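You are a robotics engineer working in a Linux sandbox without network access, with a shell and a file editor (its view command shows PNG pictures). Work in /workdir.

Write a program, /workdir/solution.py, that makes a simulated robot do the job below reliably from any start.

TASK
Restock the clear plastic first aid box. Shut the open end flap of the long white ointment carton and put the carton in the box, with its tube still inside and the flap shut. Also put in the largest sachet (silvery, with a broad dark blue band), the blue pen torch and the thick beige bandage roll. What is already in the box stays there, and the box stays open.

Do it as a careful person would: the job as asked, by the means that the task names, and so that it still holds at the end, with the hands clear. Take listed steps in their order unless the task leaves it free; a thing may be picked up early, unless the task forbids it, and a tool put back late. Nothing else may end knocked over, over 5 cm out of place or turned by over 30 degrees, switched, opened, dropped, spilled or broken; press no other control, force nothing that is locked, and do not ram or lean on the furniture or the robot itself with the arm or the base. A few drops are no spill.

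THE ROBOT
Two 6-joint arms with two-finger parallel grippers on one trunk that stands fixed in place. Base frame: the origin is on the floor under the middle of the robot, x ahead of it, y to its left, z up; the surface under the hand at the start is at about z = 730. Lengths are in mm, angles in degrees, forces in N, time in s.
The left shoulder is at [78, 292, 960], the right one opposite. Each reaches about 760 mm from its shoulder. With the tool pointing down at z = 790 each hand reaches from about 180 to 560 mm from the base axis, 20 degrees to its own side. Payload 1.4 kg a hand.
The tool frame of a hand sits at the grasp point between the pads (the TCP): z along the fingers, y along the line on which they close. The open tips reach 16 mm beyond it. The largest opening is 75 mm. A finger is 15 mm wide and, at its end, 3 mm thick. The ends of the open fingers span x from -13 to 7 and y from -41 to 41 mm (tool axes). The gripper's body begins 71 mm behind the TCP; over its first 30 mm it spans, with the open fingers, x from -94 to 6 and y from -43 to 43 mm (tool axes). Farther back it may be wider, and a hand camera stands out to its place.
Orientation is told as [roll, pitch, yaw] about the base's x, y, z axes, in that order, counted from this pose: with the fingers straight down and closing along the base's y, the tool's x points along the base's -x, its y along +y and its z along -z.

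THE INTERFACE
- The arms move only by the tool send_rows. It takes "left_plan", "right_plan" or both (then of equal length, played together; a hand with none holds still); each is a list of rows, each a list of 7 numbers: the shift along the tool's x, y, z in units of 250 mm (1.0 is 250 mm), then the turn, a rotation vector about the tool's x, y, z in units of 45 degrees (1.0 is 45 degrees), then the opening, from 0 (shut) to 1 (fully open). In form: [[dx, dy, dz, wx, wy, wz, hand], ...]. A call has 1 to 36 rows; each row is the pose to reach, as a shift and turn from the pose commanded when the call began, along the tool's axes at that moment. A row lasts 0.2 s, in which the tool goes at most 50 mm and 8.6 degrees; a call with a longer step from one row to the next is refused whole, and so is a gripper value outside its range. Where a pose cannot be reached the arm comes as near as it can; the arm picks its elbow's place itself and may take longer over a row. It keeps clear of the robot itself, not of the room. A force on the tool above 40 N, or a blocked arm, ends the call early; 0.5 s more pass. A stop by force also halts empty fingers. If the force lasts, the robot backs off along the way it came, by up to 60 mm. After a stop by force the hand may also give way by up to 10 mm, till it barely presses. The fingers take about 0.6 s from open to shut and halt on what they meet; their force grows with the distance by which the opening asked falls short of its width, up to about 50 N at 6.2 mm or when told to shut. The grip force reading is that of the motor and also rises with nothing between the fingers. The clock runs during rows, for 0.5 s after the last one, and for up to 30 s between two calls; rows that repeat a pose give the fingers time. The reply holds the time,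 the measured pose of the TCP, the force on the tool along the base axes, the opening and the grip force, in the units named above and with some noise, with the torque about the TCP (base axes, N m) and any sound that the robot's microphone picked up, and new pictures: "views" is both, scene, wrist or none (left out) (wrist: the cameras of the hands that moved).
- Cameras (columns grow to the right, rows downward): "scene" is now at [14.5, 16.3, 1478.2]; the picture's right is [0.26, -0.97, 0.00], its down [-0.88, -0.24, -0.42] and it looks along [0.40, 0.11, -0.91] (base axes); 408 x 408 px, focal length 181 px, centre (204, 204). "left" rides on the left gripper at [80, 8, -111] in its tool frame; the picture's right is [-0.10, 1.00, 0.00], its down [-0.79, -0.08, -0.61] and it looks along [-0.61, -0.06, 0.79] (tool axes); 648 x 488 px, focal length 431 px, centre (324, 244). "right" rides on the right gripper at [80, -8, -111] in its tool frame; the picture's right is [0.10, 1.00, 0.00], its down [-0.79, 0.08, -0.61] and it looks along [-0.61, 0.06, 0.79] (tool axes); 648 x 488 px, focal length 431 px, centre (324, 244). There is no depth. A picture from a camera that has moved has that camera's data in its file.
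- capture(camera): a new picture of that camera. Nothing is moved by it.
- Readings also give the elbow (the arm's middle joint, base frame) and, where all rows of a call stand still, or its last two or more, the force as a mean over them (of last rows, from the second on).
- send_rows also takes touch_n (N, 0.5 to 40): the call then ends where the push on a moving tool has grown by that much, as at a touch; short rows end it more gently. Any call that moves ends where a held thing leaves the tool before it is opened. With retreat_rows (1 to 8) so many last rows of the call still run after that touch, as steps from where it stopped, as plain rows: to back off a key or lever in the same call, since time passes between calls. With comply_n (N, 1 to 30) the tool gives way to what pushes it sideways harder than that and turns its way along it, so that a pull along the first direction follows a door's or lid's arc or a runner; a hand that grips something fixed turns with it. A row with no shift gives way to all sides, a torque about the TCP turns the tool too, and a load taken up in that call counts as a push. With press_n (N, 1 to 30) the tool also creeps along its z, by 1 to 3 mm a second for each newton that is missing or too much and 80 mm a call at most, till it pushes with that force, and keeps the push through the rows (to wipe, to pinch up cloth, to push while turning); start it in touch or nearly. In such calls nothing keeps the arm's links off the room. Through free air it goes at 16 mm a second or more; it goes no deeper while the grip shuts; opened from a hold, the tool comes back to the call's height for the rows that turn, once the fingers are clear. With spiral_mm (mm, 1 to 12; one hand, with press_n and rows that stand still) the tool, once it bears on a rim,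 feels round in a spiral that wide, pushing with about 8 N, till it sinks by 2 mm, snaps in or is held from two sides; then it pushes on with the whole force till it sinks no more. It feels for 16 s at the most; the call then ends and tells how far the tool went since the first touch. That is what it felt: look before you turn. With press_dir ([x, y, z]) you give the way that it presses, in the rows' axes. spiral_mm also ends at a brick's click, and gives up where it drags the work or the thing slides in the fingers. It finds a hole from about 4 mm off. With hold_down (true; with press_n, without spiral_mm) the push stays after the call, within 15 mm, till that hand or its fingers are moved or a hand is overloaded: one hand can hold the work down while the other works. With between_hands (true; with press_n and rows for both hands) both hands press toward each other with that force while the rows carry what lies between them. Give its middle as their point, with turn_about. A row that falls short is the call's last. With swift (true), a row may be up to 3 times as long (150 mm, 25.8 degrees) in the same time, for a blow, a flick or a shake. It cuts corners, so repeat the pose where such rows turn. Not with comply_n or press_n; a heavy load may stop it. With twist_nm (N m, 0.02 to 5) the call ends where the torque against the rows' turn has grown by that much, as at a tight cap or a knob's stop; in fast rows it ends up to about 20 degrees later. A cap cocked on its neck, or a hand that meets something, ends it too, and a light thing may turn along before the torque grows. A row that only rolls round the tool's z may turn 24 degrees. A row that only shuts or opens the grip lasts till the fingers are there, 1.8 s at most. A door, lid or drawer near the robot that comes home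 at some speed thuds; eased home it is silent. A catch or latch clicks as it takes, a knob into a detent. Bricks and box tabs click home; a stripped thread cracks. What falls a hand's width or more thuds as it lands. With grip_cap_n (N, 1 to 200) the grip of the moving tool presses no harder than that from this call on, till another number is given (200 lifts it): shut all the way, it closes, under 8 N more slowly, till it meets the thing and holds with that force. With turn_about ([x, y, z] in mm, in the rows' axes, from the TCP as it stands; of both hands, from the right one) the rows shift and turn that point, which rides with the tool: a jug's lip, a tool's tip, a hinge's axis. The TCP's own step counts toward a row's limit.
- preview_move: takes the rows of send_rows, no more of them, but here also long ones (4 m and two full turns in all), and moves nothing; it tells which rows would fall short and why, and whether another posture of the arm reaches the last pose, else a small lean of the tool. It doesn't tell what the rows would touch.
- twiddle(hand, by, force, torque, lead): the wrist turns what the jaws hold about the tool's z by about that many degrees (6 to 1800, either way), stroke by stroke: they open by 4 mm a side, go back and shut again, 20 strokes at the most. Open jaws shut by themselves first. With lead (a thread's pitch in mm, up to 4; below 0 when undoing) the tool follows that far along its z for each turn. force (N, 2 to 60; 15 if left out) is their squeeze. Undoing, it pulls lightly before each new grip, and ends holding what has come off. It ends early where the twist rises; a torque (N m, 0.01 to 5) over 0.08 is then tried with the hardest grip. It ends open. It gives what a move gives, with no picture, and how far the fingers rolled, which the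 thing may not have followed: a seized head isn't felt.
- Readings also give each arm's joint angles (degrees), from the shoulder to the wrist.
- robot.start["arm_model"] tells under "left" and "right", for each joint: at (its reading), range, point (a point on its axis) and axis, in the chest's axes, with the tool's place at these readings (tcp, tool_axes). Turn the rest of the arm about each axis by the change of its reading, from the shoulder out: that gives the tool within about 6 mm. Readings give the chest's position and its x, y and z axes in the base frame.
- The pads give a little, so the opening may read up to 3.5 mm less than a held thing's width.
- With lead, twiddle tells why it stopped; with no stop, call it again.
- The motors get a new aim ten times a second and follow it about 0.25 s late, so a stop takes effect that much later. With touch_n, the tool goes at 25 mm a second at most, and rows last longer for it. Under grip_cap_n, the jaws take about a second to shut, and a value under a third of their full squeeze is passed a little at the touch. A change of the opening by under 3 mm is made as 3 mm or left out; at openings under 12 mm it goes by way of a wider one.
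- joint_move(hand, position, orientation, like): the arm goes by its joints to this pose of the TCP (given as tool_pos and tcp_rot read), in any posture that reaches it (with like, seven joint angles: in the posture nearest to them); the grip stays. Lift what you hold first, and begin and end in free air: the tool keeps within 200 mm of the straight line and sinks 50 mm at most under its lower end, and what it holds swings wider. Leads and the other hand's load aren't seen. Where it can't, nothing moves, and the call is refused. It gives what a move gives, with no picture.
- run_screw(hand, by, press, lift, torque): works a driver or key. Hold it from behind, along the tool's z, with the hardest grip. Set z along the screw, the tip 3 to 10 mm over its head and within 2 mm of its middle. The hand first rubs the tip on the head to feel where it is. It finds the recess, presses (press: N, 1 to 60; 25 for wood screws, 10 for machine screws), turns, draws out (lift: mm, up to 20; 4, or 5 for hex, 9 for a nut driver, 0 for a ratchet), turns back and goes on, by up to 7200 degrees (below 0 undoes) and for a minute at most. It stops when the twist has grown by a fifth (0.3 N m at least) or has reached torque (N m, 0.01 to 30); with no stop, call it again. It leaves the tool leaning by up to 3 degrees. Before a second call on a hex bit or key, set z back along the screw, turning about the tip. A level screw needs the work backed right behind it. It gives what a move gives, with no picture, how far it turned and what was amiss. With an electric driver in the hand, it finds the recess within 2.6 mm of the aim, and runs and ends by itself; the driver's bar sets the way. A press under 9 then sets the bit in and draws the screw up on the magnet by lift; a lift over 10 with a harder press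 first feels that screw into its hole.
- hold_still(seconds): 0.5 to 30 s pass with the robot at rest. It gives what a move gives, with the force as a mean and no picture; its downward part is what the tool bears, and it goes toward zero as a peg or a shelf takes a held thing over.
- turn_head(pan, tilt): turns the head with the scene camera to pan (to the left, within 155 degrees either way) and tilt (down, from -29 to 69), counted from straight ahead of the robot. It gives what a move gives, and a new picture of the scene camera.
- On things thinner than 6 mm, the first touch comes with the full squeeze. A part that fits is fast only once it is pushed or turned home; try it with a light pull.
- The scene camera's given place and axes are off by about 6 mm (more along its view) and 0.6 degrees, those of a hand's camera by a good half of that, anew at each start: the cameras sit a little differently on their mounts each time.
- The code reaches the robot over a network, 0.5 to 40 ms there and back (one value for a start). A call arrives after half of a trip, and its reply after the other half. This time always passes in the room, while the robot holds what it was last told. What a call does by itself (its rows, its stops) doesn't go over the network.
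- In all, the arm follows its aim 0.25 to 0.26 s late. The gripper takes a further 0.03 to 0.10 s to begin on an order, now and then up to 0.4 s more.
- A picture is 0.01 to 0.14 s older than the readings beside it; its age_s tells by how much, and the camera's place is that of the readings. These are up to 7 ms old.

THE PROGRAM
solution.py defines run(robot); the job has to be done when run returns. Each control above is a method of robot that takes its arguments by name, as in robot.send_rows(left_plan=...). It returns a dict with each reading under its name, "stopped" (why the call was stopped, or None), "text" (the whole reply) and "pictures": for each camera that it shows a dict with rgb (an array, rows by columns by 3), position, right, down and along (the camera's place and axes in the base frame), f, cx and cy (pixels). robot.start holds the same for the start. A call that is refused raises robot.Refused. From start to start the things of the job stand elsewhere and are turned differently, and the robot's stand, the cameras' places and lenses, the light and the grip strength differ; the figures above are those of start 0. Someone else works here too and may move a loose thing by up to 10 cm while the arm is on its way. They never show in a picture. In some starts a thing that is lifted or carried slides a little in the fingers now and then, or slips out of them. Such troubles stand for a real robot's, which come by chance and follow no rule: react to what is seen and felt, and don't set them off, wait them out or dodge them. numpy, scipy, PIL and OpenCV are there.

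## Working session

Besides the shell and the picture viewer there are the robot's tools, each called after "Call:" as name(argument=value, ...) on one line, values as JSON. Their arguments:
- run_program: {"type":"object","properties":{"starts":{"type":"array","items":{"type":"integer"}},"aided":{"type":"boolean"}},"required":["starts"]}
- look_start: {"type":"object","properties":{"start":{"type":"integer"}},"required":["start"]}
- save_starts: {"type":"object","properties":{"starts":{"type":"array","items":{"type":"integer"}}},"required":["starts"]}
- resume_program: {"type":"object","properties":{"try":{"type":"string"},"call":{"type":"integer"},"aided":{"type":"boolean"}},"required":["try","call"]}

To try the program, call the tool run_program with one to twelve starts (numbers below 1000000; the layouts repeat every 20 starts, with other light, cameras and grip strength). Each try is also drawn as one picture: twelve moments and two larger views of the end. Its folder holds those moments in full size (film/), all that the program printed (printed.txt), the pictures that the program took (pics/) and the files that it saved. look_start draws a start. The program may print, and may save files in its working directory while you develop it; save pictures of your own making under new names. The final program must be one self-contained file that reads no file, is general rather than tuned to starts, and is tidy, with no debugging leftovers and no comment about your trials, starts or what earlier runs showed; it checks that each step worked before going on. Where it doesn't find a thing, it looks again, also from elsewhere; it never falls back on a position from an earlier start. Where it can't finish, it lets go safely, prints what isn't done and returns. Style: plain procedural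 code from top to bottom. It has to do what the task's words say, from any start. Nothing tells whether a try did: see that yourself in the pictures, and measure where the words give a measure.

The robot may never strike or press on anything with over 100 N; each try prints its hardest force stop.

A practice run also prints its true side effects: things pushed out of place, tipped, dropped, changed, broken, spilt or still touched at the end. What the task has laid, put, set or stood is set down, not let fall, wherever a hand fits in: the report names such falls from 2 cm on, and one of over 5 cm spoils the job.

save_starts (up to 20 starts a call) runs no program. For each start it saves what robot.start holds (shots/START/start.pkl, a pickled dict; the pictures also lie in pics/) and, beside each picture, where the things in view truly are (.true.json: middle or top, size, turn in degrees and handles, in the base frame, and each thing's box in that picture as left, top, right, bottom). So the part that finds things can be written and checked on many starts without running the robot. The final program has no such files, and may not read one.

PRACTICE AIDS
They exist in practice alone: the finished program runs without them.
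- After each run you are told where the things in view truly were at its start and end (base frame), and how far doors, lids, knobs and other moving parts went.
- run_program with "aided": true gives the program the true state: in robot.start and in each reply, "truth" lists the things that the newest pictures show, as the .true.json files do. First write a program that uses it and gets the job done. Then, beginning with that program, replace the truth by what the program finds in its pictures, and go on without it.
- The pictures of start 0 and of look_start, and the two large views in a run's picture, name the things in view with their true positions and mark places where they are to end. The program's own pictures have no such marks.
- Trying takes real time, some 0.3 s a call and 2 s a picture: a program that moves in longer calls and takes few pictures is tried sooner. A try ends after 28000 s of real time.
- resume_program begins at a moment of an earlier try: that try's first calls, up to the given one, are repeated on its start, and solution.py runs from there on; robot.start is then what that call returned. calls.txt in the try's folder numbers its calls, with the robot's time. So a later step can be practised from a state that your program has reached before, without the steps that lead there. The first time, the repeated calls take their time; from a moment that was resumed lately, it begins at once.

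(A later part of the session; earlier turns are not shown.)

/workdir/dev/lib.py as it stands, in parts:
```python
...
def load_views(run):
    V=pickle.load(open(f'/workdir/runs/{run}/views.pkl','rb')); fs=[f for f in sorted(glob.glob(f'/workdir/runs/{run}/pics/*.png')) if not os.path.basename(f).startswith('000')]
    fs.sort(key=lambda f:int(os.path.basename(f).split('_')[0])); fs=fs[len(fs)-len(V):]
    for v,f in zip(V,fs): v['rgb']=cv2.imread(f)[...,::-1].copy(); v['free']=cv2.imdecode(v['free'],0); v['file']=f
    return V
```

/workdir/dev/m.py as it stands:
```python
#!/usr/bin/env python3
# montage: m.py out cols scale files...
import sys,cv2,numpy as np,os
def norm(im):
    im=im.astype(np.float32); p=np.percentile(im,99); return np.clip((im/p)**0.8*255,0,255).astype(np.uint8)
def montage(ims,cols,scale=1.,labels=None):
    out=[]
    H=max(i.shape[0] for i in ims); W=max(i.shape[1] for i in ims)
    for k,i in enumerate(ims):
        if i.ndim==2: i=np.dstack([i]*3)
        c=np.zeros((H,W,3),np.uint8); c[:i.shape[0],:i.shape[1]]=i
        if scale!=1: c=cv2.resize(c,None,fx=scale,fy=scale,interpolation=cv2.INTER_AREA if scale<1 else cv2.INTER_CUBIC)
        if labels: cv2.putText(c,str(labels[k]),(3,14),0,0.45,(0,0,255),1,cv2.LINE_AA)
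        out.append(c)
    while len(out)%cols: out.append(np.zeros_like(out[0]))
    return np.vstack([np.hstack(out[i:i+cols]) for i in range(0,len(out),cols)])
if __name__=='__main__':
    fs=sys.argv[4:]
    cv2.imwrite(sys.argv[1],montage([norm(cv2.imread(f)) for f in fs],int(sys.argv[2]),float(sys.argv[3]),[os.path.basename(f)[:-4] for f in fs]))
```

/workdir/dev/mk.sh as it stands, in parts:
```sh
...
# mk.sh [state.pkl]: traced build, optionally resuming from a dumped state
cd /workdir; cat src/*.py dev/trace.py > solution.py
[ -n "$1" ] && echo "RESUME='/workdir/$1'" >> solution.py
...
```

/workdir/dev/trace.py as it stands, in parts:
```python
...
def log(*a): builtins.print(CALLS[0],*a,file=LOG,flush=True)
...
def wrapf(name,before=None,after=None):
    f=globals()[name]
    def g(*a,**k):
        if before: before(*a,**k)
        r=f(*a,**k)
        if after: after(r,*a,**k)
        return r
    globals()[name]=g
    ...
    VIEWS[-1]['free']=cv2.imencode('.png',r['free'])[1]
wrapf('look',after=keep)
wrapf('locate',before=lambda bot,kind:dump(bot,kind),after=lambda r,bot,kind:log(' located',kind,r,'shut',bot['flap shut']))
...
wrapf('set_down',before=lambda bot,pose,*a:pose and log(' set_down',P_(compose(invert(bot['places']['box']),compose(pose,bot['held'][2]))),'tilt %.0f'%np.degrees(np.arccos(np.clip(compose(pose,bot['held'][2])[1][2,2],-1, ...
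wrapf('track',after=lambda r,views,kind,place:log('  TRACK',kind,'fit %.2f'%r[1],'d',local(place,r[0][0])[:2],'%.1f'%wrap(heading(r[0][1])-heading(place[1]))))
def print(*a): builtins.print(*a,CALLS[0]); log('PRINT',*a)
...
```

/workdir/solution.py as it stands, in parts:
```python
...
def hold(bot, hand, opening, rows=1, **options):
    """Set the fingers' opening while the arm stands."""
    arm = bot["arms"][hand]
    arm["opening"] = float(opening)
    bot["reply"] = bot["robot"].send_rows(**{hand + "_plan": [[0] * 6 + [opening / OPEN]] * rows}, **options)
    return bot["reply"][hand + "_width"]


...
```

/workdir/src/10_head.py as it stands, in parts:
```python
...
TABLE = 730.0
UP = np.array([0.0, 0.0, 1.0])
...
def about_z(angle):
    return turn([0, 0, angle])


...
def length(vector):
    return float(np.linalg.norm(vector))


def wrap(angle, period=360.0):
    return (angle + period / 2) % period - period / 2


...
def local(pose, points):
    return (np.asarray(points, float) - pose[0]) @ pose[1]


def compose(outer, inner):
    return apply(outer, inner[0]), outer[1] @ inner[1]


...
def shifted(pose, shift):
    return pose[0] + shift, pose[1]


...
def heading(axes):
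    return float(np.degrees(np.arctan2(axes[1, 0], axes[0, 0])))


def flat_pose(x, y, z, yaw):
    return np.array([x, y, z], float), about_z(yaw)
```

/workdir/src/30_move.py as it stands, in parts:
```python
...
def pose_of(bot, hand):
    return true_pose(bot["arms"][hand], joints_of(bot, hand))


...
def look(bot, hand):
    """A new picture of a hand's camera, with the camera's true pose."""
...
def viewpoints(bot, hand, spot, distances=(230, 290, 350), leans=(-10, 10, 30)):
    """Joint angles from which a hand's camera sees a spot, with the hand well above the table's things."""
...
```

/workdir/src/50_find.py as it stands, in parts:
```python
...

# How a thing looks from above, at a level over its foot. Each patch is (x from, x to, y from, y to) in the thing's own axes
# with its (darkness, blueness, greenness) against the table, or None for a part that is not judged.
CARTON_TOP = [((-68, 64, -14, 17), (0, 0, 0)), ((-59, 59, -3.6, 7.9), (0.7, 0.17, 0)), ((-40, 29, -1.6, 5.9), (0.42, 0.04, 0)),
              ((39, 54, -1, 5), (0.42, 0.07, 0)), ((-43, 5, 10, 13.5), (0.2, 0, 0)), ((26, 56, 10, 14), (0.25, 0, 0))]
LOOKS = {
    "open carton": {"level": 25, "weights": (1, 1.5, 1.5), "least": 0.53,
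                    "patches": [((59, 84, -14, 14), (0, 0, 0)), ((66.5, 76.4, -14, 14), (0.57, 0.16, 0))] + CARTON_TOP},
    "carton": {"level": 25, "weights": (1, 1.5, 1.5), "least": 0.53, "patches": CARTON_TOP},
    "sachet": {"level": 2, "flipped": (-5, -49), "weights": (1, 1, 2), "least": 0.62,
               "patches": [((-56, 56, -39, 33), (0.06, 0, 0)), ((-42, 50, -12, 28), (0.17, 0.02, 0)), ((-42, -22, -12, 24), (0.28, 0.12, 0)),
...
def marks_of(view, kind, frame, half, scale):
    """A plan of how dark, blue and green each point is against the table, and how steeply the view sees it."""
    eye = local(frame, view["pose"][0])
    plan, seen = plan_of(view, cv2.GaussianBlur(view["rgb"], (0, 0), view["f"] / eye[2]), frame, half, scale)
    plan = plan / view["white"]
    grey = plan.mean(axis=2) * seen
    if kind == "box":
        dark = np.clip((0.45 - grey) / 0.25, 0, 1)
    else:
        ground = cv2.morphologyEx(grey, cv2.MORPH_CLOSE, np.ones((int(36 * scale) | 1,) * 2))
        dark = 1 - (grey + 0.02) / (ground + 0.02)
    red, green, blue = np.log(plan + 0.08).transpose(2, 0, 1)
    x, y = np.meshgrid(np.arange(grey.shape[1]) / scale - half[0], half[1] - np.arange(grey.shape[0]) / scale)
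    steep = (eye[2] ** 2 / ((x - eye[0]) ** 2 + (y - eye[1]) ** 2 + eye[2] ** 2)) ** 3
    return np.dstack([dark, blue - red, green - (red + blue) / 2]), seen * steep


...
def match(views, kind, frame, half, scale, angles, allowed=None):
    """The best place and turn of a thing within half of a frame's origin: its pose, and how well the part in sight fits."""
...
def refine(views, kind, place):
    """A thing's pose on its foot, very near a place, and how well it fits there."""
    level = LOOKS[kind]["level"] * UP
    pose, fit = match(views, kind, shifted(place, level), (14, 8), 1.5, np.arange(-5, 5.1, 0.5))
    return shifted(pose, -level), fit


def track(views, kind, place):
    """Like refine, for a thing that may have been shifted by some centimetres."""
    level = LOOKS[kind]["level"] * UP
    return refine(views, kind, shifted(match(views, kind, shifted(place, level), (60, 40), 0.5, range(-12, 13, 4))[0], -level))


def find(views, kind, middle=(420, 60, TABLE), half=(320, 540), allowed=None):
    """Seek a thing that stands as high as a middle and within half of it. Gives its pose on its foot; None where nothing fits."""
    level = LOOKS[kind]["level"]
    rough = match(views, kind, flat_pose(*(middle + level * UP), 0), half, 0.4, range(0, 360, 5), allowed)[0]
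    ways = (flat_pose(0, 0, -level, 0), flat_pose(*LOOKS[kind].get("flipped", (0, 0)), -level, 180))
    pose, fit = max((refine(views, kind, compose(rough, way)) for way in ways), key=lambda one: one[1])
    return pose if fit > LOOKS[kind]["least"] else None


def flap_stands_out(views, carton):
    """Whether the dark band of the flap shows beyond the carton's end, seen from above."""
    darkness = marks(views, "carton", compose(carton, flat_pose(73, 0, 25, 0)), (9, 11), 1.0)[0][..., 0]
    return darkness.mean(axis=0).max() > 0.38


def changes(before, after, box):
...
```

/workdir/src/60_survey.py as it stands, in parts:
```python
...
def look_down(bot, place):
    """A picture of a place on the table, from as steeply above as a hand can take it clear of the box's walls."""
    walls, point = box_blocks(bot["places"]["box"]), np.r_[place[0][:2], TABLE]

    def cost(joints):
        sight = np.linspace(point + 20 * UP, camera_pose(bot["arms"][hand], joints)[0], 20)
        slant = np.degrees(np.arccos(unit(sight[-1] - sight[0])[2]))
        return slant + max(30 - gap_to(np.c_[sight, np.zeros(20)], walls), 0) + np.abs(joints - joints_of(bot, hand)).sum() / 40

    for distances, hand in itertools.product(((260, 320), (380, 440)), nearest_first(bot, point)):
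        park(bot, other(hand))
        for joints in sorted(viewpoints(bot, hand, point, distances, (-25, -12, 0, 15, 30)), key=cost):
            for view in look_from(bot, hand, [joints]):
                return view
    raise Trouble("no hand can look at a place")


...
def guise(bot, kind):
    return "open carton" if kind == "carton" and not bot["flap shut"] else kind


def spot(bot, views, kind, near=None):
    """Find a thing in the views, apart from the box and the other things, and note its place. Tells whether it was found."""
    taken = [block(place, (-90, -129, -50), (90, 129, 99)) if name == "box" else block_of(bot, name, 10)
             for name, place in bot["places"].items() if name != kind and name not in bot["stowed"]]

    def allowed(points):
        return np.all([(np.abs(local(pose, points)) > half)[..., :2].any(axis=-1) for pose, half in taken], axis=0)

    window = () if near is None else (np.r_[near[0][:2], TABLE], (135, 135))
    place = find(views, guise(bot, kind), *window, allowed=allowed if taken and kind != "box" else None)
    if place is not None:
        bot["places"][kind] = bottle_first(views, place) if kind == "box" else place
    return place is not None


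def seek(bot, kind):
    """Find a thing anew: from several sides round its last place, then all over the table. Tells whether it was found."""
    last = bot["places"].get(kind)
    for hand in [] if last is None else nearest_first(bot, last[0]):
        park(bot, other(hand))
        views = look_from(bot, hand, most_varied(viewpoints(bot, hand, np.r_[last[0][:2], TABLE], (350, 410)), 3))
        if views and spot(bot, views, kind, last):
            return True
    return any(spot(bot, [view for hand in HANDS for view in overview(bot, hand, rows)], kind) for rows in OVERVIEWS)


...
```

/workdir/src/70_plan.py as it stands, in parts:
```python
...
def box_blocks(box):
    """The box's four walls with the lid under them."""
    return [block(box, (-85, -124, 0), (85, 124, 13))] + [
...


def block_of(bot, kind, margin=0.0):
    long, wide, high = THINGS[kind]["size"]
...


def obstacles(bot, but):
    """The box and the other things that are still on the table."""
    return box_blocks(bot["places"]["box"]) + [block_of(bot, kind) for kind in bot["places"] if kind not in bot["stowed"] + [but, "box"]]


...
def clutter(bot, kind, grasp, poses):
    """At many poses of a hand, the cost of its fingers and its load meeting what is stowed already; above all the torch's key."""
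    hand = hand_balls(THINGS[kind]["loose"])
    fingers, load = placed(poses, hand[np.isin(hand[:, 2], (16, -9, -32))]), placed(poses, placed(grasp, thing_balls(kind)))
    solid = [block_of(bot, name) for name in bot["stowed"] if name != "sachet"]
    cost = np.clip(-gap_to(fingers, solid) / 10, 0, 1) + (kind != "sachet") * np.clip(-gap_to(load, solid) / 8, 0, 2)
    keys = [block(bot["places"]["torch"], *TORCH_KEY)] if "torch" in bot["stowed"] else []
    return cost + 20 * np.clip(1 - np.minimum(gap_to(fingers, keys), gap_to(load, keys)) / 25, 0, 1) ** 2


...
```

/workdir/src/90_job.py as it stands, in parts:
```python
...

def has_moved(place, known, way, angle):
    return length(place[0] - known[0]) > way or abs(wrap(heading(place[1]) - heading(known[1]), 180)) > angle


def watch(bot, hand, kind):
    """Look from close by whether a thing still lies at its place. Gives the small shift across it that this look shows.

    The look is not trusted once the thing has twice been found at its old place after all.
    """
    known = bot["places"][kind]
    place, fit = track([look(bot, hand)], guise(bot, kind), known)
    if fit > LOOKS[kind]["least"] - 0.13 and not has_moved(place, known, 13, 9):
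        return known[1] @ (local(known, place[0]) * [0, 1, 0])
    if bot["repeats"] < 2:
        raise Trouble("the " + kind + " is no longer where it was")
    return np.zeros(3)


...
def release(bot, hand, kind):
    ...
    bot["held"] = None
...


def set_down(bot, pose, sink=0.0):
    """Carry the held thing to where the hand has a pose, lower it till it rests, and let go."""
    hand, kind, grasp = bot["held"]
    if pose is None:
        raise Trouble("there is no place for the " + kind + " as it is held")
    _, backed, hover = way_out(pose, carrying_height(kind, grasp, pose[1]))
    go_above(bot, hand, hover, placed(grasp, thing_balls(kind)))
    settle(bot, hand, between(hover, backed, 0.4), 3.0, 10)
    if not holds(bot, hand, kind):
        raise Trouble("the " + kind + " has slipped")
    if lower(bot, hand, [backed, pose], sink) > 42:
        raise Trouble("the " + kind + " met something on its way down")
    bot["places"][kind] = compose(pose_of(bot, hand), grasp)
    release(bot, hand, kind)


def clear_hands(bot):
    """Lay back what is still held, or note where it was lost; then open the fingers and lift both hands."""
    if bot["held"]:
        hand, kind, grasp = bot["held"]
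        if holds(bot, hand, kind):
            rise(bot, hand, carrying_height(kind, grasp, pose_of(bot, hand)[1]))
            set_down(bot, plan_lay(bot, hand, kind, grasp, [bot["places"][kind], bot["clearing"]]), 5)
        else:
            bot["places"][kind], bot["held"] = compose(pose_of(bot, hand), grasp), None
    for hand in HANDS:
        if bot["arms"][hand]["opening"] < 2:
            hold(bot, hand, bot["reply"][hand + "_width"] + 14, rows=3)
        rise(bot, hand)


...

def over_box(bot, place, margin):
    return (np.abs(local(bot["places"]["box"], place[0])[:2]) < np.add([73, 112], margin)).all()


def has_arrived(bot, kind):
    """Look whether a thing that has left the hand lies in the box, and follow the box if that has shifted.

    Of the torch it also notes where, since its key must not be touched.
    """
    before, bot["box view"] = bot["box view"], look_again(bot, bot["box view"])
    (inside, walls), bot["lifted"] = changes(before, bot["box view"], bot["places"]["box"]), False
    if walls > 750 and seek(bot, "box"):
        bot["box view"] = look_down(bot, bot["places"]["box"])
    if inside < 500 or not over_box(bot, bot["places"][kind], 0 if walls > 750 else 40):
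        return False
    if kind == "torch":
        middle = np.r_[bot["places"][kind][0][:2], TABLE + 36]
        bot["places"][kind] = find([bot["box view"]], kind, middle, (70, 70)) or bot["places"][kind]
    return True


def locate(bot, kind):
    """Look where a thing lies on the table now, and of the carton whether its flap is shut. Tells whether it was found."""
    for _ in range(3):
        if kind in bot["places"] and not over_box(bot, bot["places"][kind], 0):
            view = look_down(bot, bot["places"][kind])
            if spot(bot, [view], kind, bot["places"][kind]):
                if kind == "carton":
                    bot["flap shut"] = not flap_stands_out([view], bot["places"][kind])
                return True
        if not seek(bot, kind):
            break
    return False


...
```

```bash
cd /workdir && cat dev/t46.py; python3 - <<'EOF'
import re
s=open('src/50_find.py').read()
s=s.replace('np.ones((int(36 * scale) | 1,) * 2))','np.ones((int(LOOKS[kind].get("span", 36) * scale) | 1,) * 2))')
open('src/50_find.py','w').write(s)
EOF
cat > dev/t48.py <<'EOF'
exec(open('dev/lib.py').read())
import re
# carton: stay and best fits for several closing spans
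for run in sorted(sum([glob.glob('runs/'+p) for p in sys.argv[1:]],[])):
    run=os.path.basename(run); V={v['call']:v for v in load_views(run)}
    print(run)
    for l in open(f'runs/{run}/log.txt'):
        m=re.match(r'(\d+)\s+TRACK (.*carton) fit',l) or re.match(r'(\d+)\s+refine (.*carton) 1 fit',l)
        if not m or int(m[1]) not in V: continue
        c,k=int(m[1]),m[2]; v=V.pop(c); known=v['places']['carton']; o=''
        for span in (36,24,18):
            LOOKS[k]['span']=span
            p,f=refine([v],k,known); q,g=track([v],k,known); e=local(known,q[0])
            o+='  | %.2f %.2f (%3.0f %3.0f)'%(f,g,e[0],e[1])
        print('  %3d %-12s%s'%(c,k,o), 'T' if 'TRACK' in l else '')
EOF
python3 dev/t48.py '021_start30[12]' '021_start31*'
```

```text
exec(open('dev/lib.py').read())
# true and false fits in the overviews
KINDS=('open carton','sachet','torch','bandage')
for a in sys.argv[1].split(';'):
    if a: exec(a)
for run in sys.argv[2:]:
    V=load_views(run); P=[v for v in V if len(v['places'])==5][0]['places']; P=dict(P); O=V[:12]; out=[]
    P['sachet']=[v for v in V if len(v['stowed'])==1 and v['pose'][0][2]<935][0]['places']['sachet']
    arms=pickle.load(open(sorted(glob.glob(f'runs/{run}/state_*'))[0],'rb'))[0]['arms']
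    for v in O: v['pose']=camera_pose(arms[v['hand']],v['joints'])
    bot={'places':P}
    for kind in KINDS:
        k=kind.split()[-1]; L=LOOKS[kind]['level']
        def best(names):
            taken=[block(P[n],(-90,-129,-50),(90,129,99)) if n=='box' else block_of(bot,n,10 if n!=k else 35) for n in names]
            al=lambda pts:np.all([(np.abs(local(p,pts))>h)[...,:2].any(axis=-1) for p,h in taken],axis=0)
            rough=match(O,kind,flat_pose(420,60,TABLE+L,0),(320,540),0.4,range(0,360,5),al)[0]
            return sorted((refine(O,kind,compose(rough,w)) for w in (flat_pose(0,0,-L,0),flat_pose(*LOOKS[kind].get('flipped',(0,0)),-L,180))),key=lambda o:-o[1])
        t=best([n for n in P if n!=k]); f=best(list(P))
        out.append('%s %.2f/%.2f d%2.0f f %.2f %s'%(kind[:4],t[0][1],t[1][1],length(t[0][0][0]-P[k][0]),f[0][1],local(P['box'],f[0][0][0])[:2].round().astype(int)))
    print(run[-3:],' | '.join(out),flush=True)
021_start301
   55 open carton   | 0.71 0.71 ( -0  -2)  | 0.71 0.71 ( -0  -2)  | 0.72 0.72 ( -0  -1) 
   58 open carton   | 0.69 0.69 (  3   3)  | 0.70 0.70 (  1   3)  | 0.67 0.67 ( -0   3) 
   63 open carton   | 0.66 0.66 (  3   0)  | 0.68 0.68 ( -0   1)  | 0.64 0.64 ( -0   1) 
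   70 open carton   | 0.68 0.68 ( -5   1)  | 0.69 0.69 ( -5   1)  | 0.60 0.60 ( -5   1) 
   90 open carton   | 0.60 0.60 ( -1  -4)  | 0.61 0.61 ( -1  -4)  | 0.61 0.61 ( -1  -4) 
   93 carton        | 0.73 0.73 ( -0   3)  | 0.82 0.82 ( -0   3)  | 0.82 0.82 ( -0   3) 
   95 carton        | 0.72 0.72 (  0   0)  | 0.82 0.82 (  0   0)  | 0.82 0.82 (  0   0) 
  102 carton        | 0.23 0.45 (-45 -22)  | 0.82 0.82 (  1   1)  | 0.84 0.84 (  1   1) 
  105 carton        | 0.69 0.69 (  1  -3)  | 0.69 0.69 (  1  -3)  | 0.70 0.70 (  1  -3) 
  108 carton        | 0.74 0.74 (  1   4)  | 0.81 0.81 (  1   4)  | 0.82 0.82 (  1   4) 
  110 carton        | 0.71 0.71 ( -1   0)  | 0.81 0.81 ( -1   0)  | 0.81 0.81 ( -1   1) 
  117 carton        | 0.22 0.49 (-43 -23)  | 0.82 0.82 (  0   0)  | 0.84 0.84 (  0   0) 
  120 carton        | 0.69 0.69 ( -1  -3)  | 0.70 0.70 ( -1  -3)  | 0.71 0.71 ( -1  -3) 
  123 carton        | 0.74 0.74 (  1   3)  | 0.81 0.81 (  1   3)  | 0.80 0.80 (  1   3) 
  125 carton        | 0.71 0.71 ( -1   0)  | 0.82 0.82 ( -1   0)  | 0.82 0.82 ( -1   0) 
  132 carton        | 0.24 0.42 (-46 -22)  | 0.82 0.82 (  0   1)  | 0.84 0.84 (  0   1) 
021_start302
   55 open carton   | 0.74 0.74 (  1  -1)  | 0.74 0.74 (  1  -1)  | 0.75 0.75 (  1  -1) 
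   58 open carton   | 0.59 0.59 ( -2   1)  | 0.61 0.61 ( -2   1)  | 0.61 0.61 ( -2   1) 
   60 open carton   | 0.55 0.55 ( -3   1)  | 0.56 0.56 ( -3   1)  | 0.58 0.58 ( -3   1) 
   67 open carton   | 0.50 0.50 ( -6   0)  | 0.52 0.52 ( -6   0)  | 0.52 0.52 ( -6   0) 
   87 open carton   | 0.62 0.62 ( -0  -3)  | 0.61 0.61 ( -0  -3)  | 0.61 0.61 ( -0  -3) 
   90 carton        | 0.37 0.37 (  3   1)  | 0.44 0.44 (  2   1)  | 0.54 0.54 (  2   1) 
   93 carton        | 0.70 0.70 (  0  -1)  | 0.70 0.70 (  0  -1)  | 0.70 0.70 (  0  -1) 
   96 carton        | 0.39 0.39 (  3   2)  | 0.50 0.50 (  3   2)  | 0.60 0.60 (  2   2) 
   99 carton        | 0.69 0.69 ( -0   1)  | 0.70 0.70 ( -0   1)  | 0.70 0.70 ( -0   1) 
  102 carton        | 0.37 0.37 (  2   1)  | 0.44 0.44 (  2   1)  | 0.55 0.55 (  1   1) 
  104 carton        | 0.40 0.40 (  1   1)  | 0.58 0.58 (  1   1)  | 0.66 0.66 (  1   1) 
  111 carton        | 0.73 0.73 (  1   1)  | 0.76 0.76 (  1   1)  | 0.75 0.75 (  1   1) 
021_start311
   57 open carton   | 0.76 0.76 (  1  -0)  | 0.76 0.76 (  1  -0)  | 0.75 0.75 (  1  -0) 
   60 open carton   | 0.63 0.63 (  4  -1)  | 0.63 0.63 (  2  -1)  | 0.61 0.61 (  1  -1) 
   63 open carton   | 0.59 0.59 (  3  -0)  | 0.60 0.60 (  1  -0)  | 0.59 0.59 (  0   1) 
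   71 open carton   | 0.65 0.64 ( -7  -1)  | 0.65 0.65 ( -5  -1)  | 0.59 0.59 ( -5  -1) 
   92 open carton   | 0.59 0.59 ( -1   3)  | 0.63 0.63 ( -1   3)  | 0.64 0.64 ( -1   3) 
  100 open carton   | 0.65 0.65 (  0  -1)  | 0.65 0.65 (  0  -1)  | 0.64 0.64 (  0  -1) 
  103 carton        | 0.78 0.78 ( -1  -1)  | 0.79 0.79 ( -1  -1)  | 0.81 0.81 ( -1  -1) 
  107 carton        | 0.79 0.79 ( -1   1)  | 0.81 0.81 ( -1   1)  | 0.81 0.81 ( -1   1) 
  115 carton        | 0.71 0.71 ( -1  -0)  | 0.74 0.74 ( -1  -0)  | 0.76 0.76 (  0   0) 
021_start312
   55 open carton   | 0.72 0.72 (  1   0)  | 0.73 0.73 (  1   0)  | 0.72 0.72 (  0   0) 
   58 open carton   | 0.61 0.61 (  1   1)  | 0.64 0.64 ( -1   1)  | 0.63 0.63 ( -1   1) 
   60 open carton   | 0.56 0.56 (  1   1)  | 0.60 0.60 ( -1   1)  | 0.59 0.59 ( -1   1) 
   67 open carton   | 0.44 0.48 (-44  -1)  | 0.45 0.48 (-47   1)  | 0.42 0.42 ( -3   1) 
   70 open carton   | 0.78 0.78 ( -1  -1)  | 0.78 0.78 ( -1  -1)  | 0.79 0.79 ( -1  -1) 
   73 open carton   | 0.61 0.61 (  3   1)  | 0.64 0.64 (  1   1)  | 0.63 0.63 (  1   1) 
   75 open carton   | 0.57 0.57 (  1   1)  | 0.60 0.60 ( -1   1)  | 0.59 0.59 ( -1   1) 
   82 open carton   | 0.46 0.51 (-49  -2)  | 0.45 0.48 (-48   0)  | 0.44 0.44 ( -4   1) 
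   85 open carton   | 0.78 0.78 ( -1  -0)  | 0.78 0.78 ( -1  -0)  | 0.79 0.79 ( -1  -0) 
   88 open carton   | 0.61 0.61 (  3   1)  | 0.64 0.64 (  1   1)  | 0.63 0.63 (  1   1) 
   90 open carton   | 0.55 0.55 (  1  -1)  | 0.58 0.58 ( -0  -1)  | 0.57 0.57 ( -0  -1) 
   97 open carton   | 0.42 0.48 (-43  -3)  | 0.44 0.47 (-46   0)  | 0.41 0.41 (-44   1) 
  121 open carton   | 0.66 0.66 ( -1  -3)  | 0.66 0.66 ( -1  -3)  | 0.66 0.66 ( -1  -2) 
  124 carton        | 0.69 0.69 (  0   2)  | 0.77 0.77 (  0   3)  | 0.79 0.79 (  0   3) 
  126 carton        | 0.68 0.68 (  1   1)  | 0.81 0.81 (  1   1)  | 0.82 0.82 (  1   1) 
  133 carton        | 0.28 0.41 (-47  -1)  | 0.82 0.82 (  1  -1)  | 0.83 0.83 (  1  -1) 
  136 carton        | 0.77 0.77 ( -0  -1)  | 0.78 0.78 ( -0  -1)  | 0.79 0.79 ( -0  -1) 
  139 carton        | 0.70 0.70 (  0   1)  | 0.77 0.77 (  0   1)  | 0.78 0.78 (  0   1) 
  142 carton        | 0.67 0.67 (  0   1)  | 0.81 0.81 (  0   1)  | 0.82 0.82 (  0   1) 
  150 carton        | 0.22 0.38 (-47   0)  | 0.81 0.81 (  1  -0)  | 0.82 0.82 (  1  -0) 
  153 carton        | 0.76 0.76 (  1  -1)  | 0.77 0.77 (  1  -1)  | 0.78 0.78 (  1  -1) 
  156 carton        | 0.70 0.70 ( -1   1)  | 0.79 0.79 ( -1   1)  | 0.81 0.81 ( -1   1) 
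  158 carton        | 0.68 0.68 ( -1   1)  | 0.82 0.82 ( -1   1)  | 0.82 0.82 (  0   1) 
  165 carton        | 0.29 0.39 (-47   1)  | 0.82 0.82 (  1   1)  | 0.83 0.83 (  1   1) 
```

```bash
cd /workdir && python3 - <<'EOF'
s=open('src/50_find.py').read()
s=s.replace('''# How a thing looks from above, at a level over its foot. Each patch is (x from, x to, y from, y to) in the thing's own axes
# with its (darkness, blueness, greenness) against the table, or None for a part that is not judged.''',
'''# How a thing looks from above, at a level over its foot. Each patch is (x from, x to, y from, y to) in the thing's own axes
# with its (darkness, blueness, greenness) against the table, or None for a part that is not judged.
# Darkness wider than span counts as shadow. A fit under least is no find. flipped is where a fit the wrong way round puts it.''')
s=s.replace('''"open carton": {"level": 25, "weights"''','''"open carton": {"level": 25, "span": 20, "weights"''')
s=s.replace('''"carton": {"level": 25, "weights"''','''"carton": {"level": 25, "span": 20, "weights"''')
open('src/50_find.py','w').write(s)
EOF
python3 dev/t46.py "" 021_start301 021_start302 021_start307 021_start309 021_start311 021_start312 020_start200 020_start203 020_start205 020_start213 020_start215 2>&1 | cut -c1-48
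```

```text
301 open 0.82/0.65 d 1 f 0.47 [ 192 -767] | sach
302 open 0.74/0.59 d 0 f 0.51 [  48 -819] | sach
307 open 0.79/0.56 d 1 f 0.50 [-316  -13] | sach
309 open 0.79/0.57 d 0 f 0.56 [-336  152] | sach
311 open 0.77/0.56 d 1 f 0.55 [-333  152] | sach
312 open 0.85/0.64 d 0 f 0.45 [-360 -267] | sach
200 open 0.80/0.57 d 0 f 0.46 [-304  -13] | sach
203 open 0.79/0.60 d 1 f 0.56 [-360  157] | sach
205 open 0.80/0.56 d 1 f 0.56 [-355  150] | sach
213 open 0.81/0.57 d 1 f 0.58 [-336  155] | sach
215 open 0.76/0.55 d 1 f 0.62 [-337  185] | sach
```

```bash
cd /workdir && python3 - <<'EOF'
s=open('src/50_find.py').read()
old=s[s.index('def track('):s.index('def flap_stands_out')]
new='''def track(views, kind, place):
    """Like refine, but None unless the thing is still there and fits no better some centimetres off."""
    level = LOOKS[kind]["level"] * UP
    rough = match(views, kind, shifted(place, level), (60, 40), 0.5, range(-12, 13, 4))[0]
    pose, fit = refine(views, kind, place)
    return pose if fit > max(0.35, refine(views, kind, shifted(rough, -level))[1] - 0.1) else None


def find(views, kind, near=None, reach=135, allowed=None):
    """Seek a thing within reach of a place, or else all over the table. Gives its pose on its foot; None where nothing fits."""
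    level = LOOKS[kind]["level"]
    middle, half = ((420, 60, TABLE), (320, 540)) if near is None else (near[0], (reach, reach))
    rough = match(views, kind, flat_pose(*(middle + level * UP), 0), half, 0.4, range(0, 360, 5), allowed)[0]
    places = [compose(rough, flat_pose(0, 0, -level, 0)), compose(rough, flat_pose(*LOOKS[kind].get("flipped", (0, 0)), -level, 180))]
    if near is not None and (allowed is None or allowed(near[0])):
        places.append(near)
    pose, fit = max((refine(views, kind, place) for place in places), key=lambda one: one[1])
    return pose if fit > LOOKS[kind]["least"] else None


'''
s=s.replace(old,new)
open('src/50_find.py','w').write(s)

s=open('src/10_head.py').read()
s=s.replace('''    return np.array([x, y, z], float), about_z(yaw)
''','''    return np.array([x, y, z], float), about_z(yaw)


def laid_flat(pose, z=TABLE):
    return flat_pose(pose[0][0], pose[0][1], z, heading(pose[1]))
''')
open('src/10_head.py','w').write(s)

s=open('src/60_survey.py').read()
s=s.replace('''    window = () if near is None else (np.r_[near[0][:2], TABLE], (135, 135))
    place = find(views, guise(bot, kind), *window, allowed=allowed if taken and kind != "box" else None)
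''','''    place = find(views, guise(bot, kind), near, allowed=allowed if taken and kind != "box" else None)
''')
s=s.replace("walls, point = box_blocks(bot[\"places\"][\"box\"]), np.r_[place[0][:2], TABLE]","walls, point = box_blocks(bot[\"places\"][\"box\"]), place[0]")
s=s.replace("viewpoints(bot, hand, np.r_[last[0][:2], TABLE], (350, 410))","viewpoints(bot, hand, last[0], (350, 410))")
open('src/60_survey.py','w').write(s)

s=open('src/90_job.py').read()
s=s.replace('''    place, fit = track([look(bot, hand)], guise(bot, kind), known)
    if fit > LOOKS[kind]["least"] - 0.13 and not has_moved(place, known, 13, 9):
''','''    place = track([look(bot, hand)], guise(bot, kind), known)
    if place is not None:
''')
s=s.replace('''def has_moved(place, known, way, angle):
    return length(place[0] - known[0]) > way or abs(wrap(heading(place[1]) - heading(known[1]), 180)) > angle


''','')
s=s.replace('''    bot["places"][kind] = compose(pose_of(bot, hand), grasp)
    release(bot, hand, kind)''','''    bot["places"][kind] = laid_flat(compose(pose_of(bot, hand), grasp))
    release(bot, hand, kind)''')
s=s.replace('''bot["places"][kind], bot["held"] = compose(pose_of(bot, hand), grasp), None''','''bot["places"][kind], bot["held"] = laid_flat(compose(pose_of(bot, hand), grasp)), None''')
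s=s.replace('''        middle = np.r_[bot["places"][kind][0][:2], TABLE + 36]
        bot["places"][kind] = find([bot["box view"]], kind, middle, (70, 70)) or bot["places"][kind]
''','''        bot["places"][kind] = ...
''')
open('src/90_job.py','w').write(s)
EOF
grep -n "set_down\|lower " runs/021_start307/log.txt | head -40
```

```text
47:66    lower -0.3 l tcp [351.9 113.1 750.8] F [-1.1  0.7  1.8] w 48.1 g 0.1
92:100    lower 0.6 l tcp [328.6  89.7 750.6] F [ 0.7 -0.1  2.1] w 48.1 g 0.1
98:104  set_down [-16.  10.  22.] 90.0 tilt 0
114:120    lower 7.3 l tcp [479.5  23.7 778.1] F [ 2.4 -1.5  5.4] w 30.2 g 11.5
136:133    lower -1.1 l tcp [465.6 178.1 771.2] F [-0.4  1.   1.9] w 42.1 g 0.0
145:140    lower 0.4 l tcp [464.8 179.9 746.4] F [-3.6  0.3  5.7] w 42.4 g 0.2
151:144  set_down [24.6 19.6 38.5] 90.0 tilt 18
165:161    lower -4.6 l tcp [515.3   8.1 779.4] F [0.7 0.9 1.5] w 5.1 g 7.5
186:175    lower -1.8 l tcp [281.5 -95.6 771.9] F [0.8 0.  2.1] w 38.9 g 0.1
196:183    lower -1.5 l tcp [282.5 -95.5 746. ] F [-2.8  4.2  6.2] w 39.2 g 0.5
203:187  set_down [-32.   19.2  27.6] -90.0 tilt 6
217:201    lower 12.3 l tcp [475.6  46.9 785.7] F [-2.1  2.   5.3] w 18.6 g 13.6
246:219    lower 0.8 r tcp [ 395.6 -140.5  763.5] F [-1.6 -1.1  1.7] w 56.7 g 0.0
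252:223  set_down [45.5 12.5 29.8] 90.0 tilt 41
265:237    lower -1.7 r tcp [506.3  -7.9 786.9] F [0.4 0.3 1.6] w 40.2 g 6.8
```

```bash
cd /workdir && python3 - <<'EOF'
s=open('src/60_survey.py').read()
s=s.replace('''place = find(views, guise(bot, kind), near, allowed=''','''place = find(views, guise(bot, kind), near and laid_flat(near), allowed=''')
s=s.replace("walls, point = box_blocks(bot[\"places\"][\"box\"]), place[0]","walls, point = box_blocks(bot[\"places\"][\"box\"]), laid_flat(place)[0]")
s=s.replace("viewpoints(bot, hand, last[0], (350, 410))","viewpoints(bot, hand, laid_flat(last)[0], (350, 410))")
open('src/60_survey.py','w').write(s)

s=open('src/90_job.py').read()
s=s.replace('laid_flat(compose(pose_of(bot, hand), grasp))','compose(pose_of(bot, hand), grasp)')
s=s.replace('''        bot["places"][kind] = ...
''','''        bot["places"][kind] = find([bot["box view"]], kind, laid_flat(bot["places"][kind], TABLE + 36), 70) or bot["places"][kind]
''')
s=s.replace('''def over_box(bot, place, margin):
    return (np.abs(local(bot["places"]["box"], place[0])[:2]) < np.add([73, 112], margin)).all()


''','')
s=s.replace('over_box(bot, bot["places"][kind], 0 if','over_box(bot, kind, 0 if').replace('over_box(bot, bot["places"][kind], 0)','over_box(bot, kind)')
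open('src/90_job.py','w').write(s)

s=open('src/70_plan.py').read()
s=s.replace('''def obstacles(bot, but):''','''def over_box(bot, kind, margin=0.0):
    return (np.abs(local(bot["places"]["box"], bot["places"][kind][0])[:2]) < np.add([73, 112], margin)).all()


def obstacles(bot, but):''')
s=s.replace('''    solid = [block_of(bot, name) for name in bot["stowed"] if name != "sachet"]
''','''    inside = [name for name in bot["places"] if name not in (kind, "box", "sachet") and over_box(bot, name)]
    solid = [block_of(bot, name) for name in inside]
''').replace('''if "torch" in bot["stowed"] else []''','''if "torch" in inside else []''')
open('src/70_plan.py','w').write(s)
EOF
sed -n '/^def has_arrived/,$p' src/90_job.py
```

```text
def has_arrived(bot, kind):
    """Look whether a thing that has left the hand lies in the box, and follow the box if that has shifted.

    Of the torch it also notes where, since its key must not be touched.
    """
    before, bot["box view"] = bot["box view"], look_again(bot, bot["box view"])
    (inside, walls), bot["lifted"] = changes(before, bot["box view"], bot["places"]["box"]), False
    if walls > 750 and seek(bot, "box"):
        bot["box view"] = look_down(bot, bot["places"]["box"])
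    if inside < 500 or not over_box(bot, kind, 0 if walls > 750 else 40):
        return False
    if kind == "torch":
        bot["places"][kind] = find([bot["box view"]], kind, laid_flat(bot["places"][kind], TABLE + 36), 70) or bot["places"][kind]
    return True


def locate(bot, kind):
    """Look where a thing lies on the table now, and of the carton whether its flap is shut. Tells whether it was found."""
    for _ in range(3):
        if kind in bot["places"] and not over_box(bot, kind):
            view = look_down(bot, bot["places"][kind])
            if spot(bot, [view], kind, bot["places"][kind]):
                if kind == "carton":
                    bot["flap shut"] = not flap_stands_out([view], bot["places"][kind])
                return True
        if not seek(bot, kind):
            break
    return False


def restock(bot, kind):
    """Work on a thing till it is in the box, looking anew before each step and after each mishap. Tells whether it got there."""
    last = None
    for _ in range(12):
        try:
            clear_hands(bot)
            if bot["lifted"] and has_arrived(bot, kind):
                return True
            known = bot["places"].get(kind)
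            if not locate(bot, kind):
                return False
            step = guise(bot, kind)
            bot["repeats"] = bot["repeats"] + 1 if step == last and not has_moved(bot["places"][kind], known, 6, 4) else 0
            last = step
            if step == "open carton":
                shut_flap(bot)
            else:
                stow(bot, kind)
        except (Trouble, bot["robot"].Refused) as trouble:
            print("Looking again, since", trouble)
    return False


def withdraw(bot):
    """Leave both hands empty and clear of the table. What cannot be laid back is set down right where it is."""
    try:
        clear_hands(bot)
    except (Trouble, bot["robot"].Refused):
        if bot["held"]:
            hand, kind, grasp = bot["held"]
            pose = pose_of(bot, hand)
            lower(bot, hand, [shifted(pose, (TABLE - compose(pose, grasp)[0][2]) * UP)])
            release(bot, hand, kind)
    for hand in HANDS:
        park(bot, hand)


def job(bot):
    for kind in THINGS:
        if kind not in bot["stowed"] and restock(bot, kind):
            bot["stowed"].append(kind)


def run(robot):
    bot = {"robot": robot, "reply": robot.start, "arms": {hand: make_arm(robot.start, hand) for hand in HANDS},
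           "places": {}, "stowed": [], "flap shut": False, "held": None, "lifted": False, "repeats": 0}
    try:
        survey(bot)
        job(bot)
        withdraw(bot)
    except (Trouble, robot.Refused) as trouble:
        print("Stopped, since", trouble)
    if not bot["flap shut"]:
        print("Not done: the carton's flap is not shut.")
    for kind in THINGS:
        if kind not in bot["stowed"]:
            print("Not done: the " + kind + " was not seen to arrive in the box.")
```

```bash
cd /workdir && python3 - <<'EOF'
s=open('src/90_job.py').read()
s=s.replace('''            known = bot["places"].get(kind)
            if not locate(bot, kind):
                return False
            step = guise(bot, kind)
            bot["repeats"] = bot["repeats"] + 1 if step == last and not has_moved(bot["places"][kind], known, 6, 4) else 0
            last = step
            if step == "open carton":
''','''            if not locate(bot, kind):
                return False
            step, point = guise(bot, kind), bot["places"][kind][0]
            bot["repeats"] = sum(step == earlier and length(point - there) < 6 for earlier, there in tried)
            tried.append((step, point))
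            if step == "open carton":
''').replace('''    last = None
    for _ in range(12):''','''    tried = []
    for _ in range(12):''')
open('src/90_job.py','w').write(s)
s=open('dev/trace.py').read()
s=s.replace('''wrapf('track',after=lambda r,views,kind,place:log('  TRACK',kind,'fit %.2f'%r[1],'d',local(place,r[0][0])[:2],'%.1f'%wrap(heading(r[0][1])-heading(place[1]))))''',
'''wrapf('track',after=lambda r,views,kind,place:log('  TRACK',kind,'fit %.2f'%refine_(views,kind,place)[1],r and 'd %s %.1f'%(local(place,r[0])[:2],wrap(heading(r[1])-heading(place[1])))))''')
s=s.replace("wrapf('look',after=keep)","wrapf('look',after=keep); refine_=refine")
open('dev/trace.py','w').write(s)
open('dev/fault.py','w').write('''
# ======== DEV: lets each thing go once while it is carried, to exercise the recovery
_play=play; DROPPED=set(); RNG=[None]; PLAN={}
def play(bot,hand,path,last=None):
    if RNG[0] is None: RNG[0]=np.random.default_rng(int(abs(bot['robot'].start['left_tool_pos'][0]*10+bot['robot'].start['right_tool_pos'][1]*1000)))
    if bot['held'] and bot['held'][1] not in DROPPED and len(path)>2:
        kind=bot['held'][1]; PLAN.setdefault(kind,[int(RNG[0].integers(0,2)),0]); PLAN[kind][1]+=1
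        if PLAN[kind][1]>PLAN[kind][0]:
            DROPPED.add(kind); n=max(1,int(len(path)*RNG[0].uniform(0.3,1.0)))
            _play(bot,hand,path[:n],last); o=bot['arms'][hand]['opening']
            hold(bot,hand,bot['reply'][hand+'_width']+(12 if kind!='sachet' else 30),rows=3); hold(bot,hand,o,rows=4)
            print('FAULT',kind,PLAN[kind],pose_of(bot,hand)[0],local(bot['places']['box'],pose_of(bot,hand)[0]))
            return 'the held thing left the tool'
    return _play(bot,hand,path,last)
''')
EOF
cat src/*.py dev/trace.py dev/fault.py > solution.py && python3 -m py_compile solution.py && python3 -m pyflakes src/../solution.py 2>/dev/null | head
```

```text
(no output)
```

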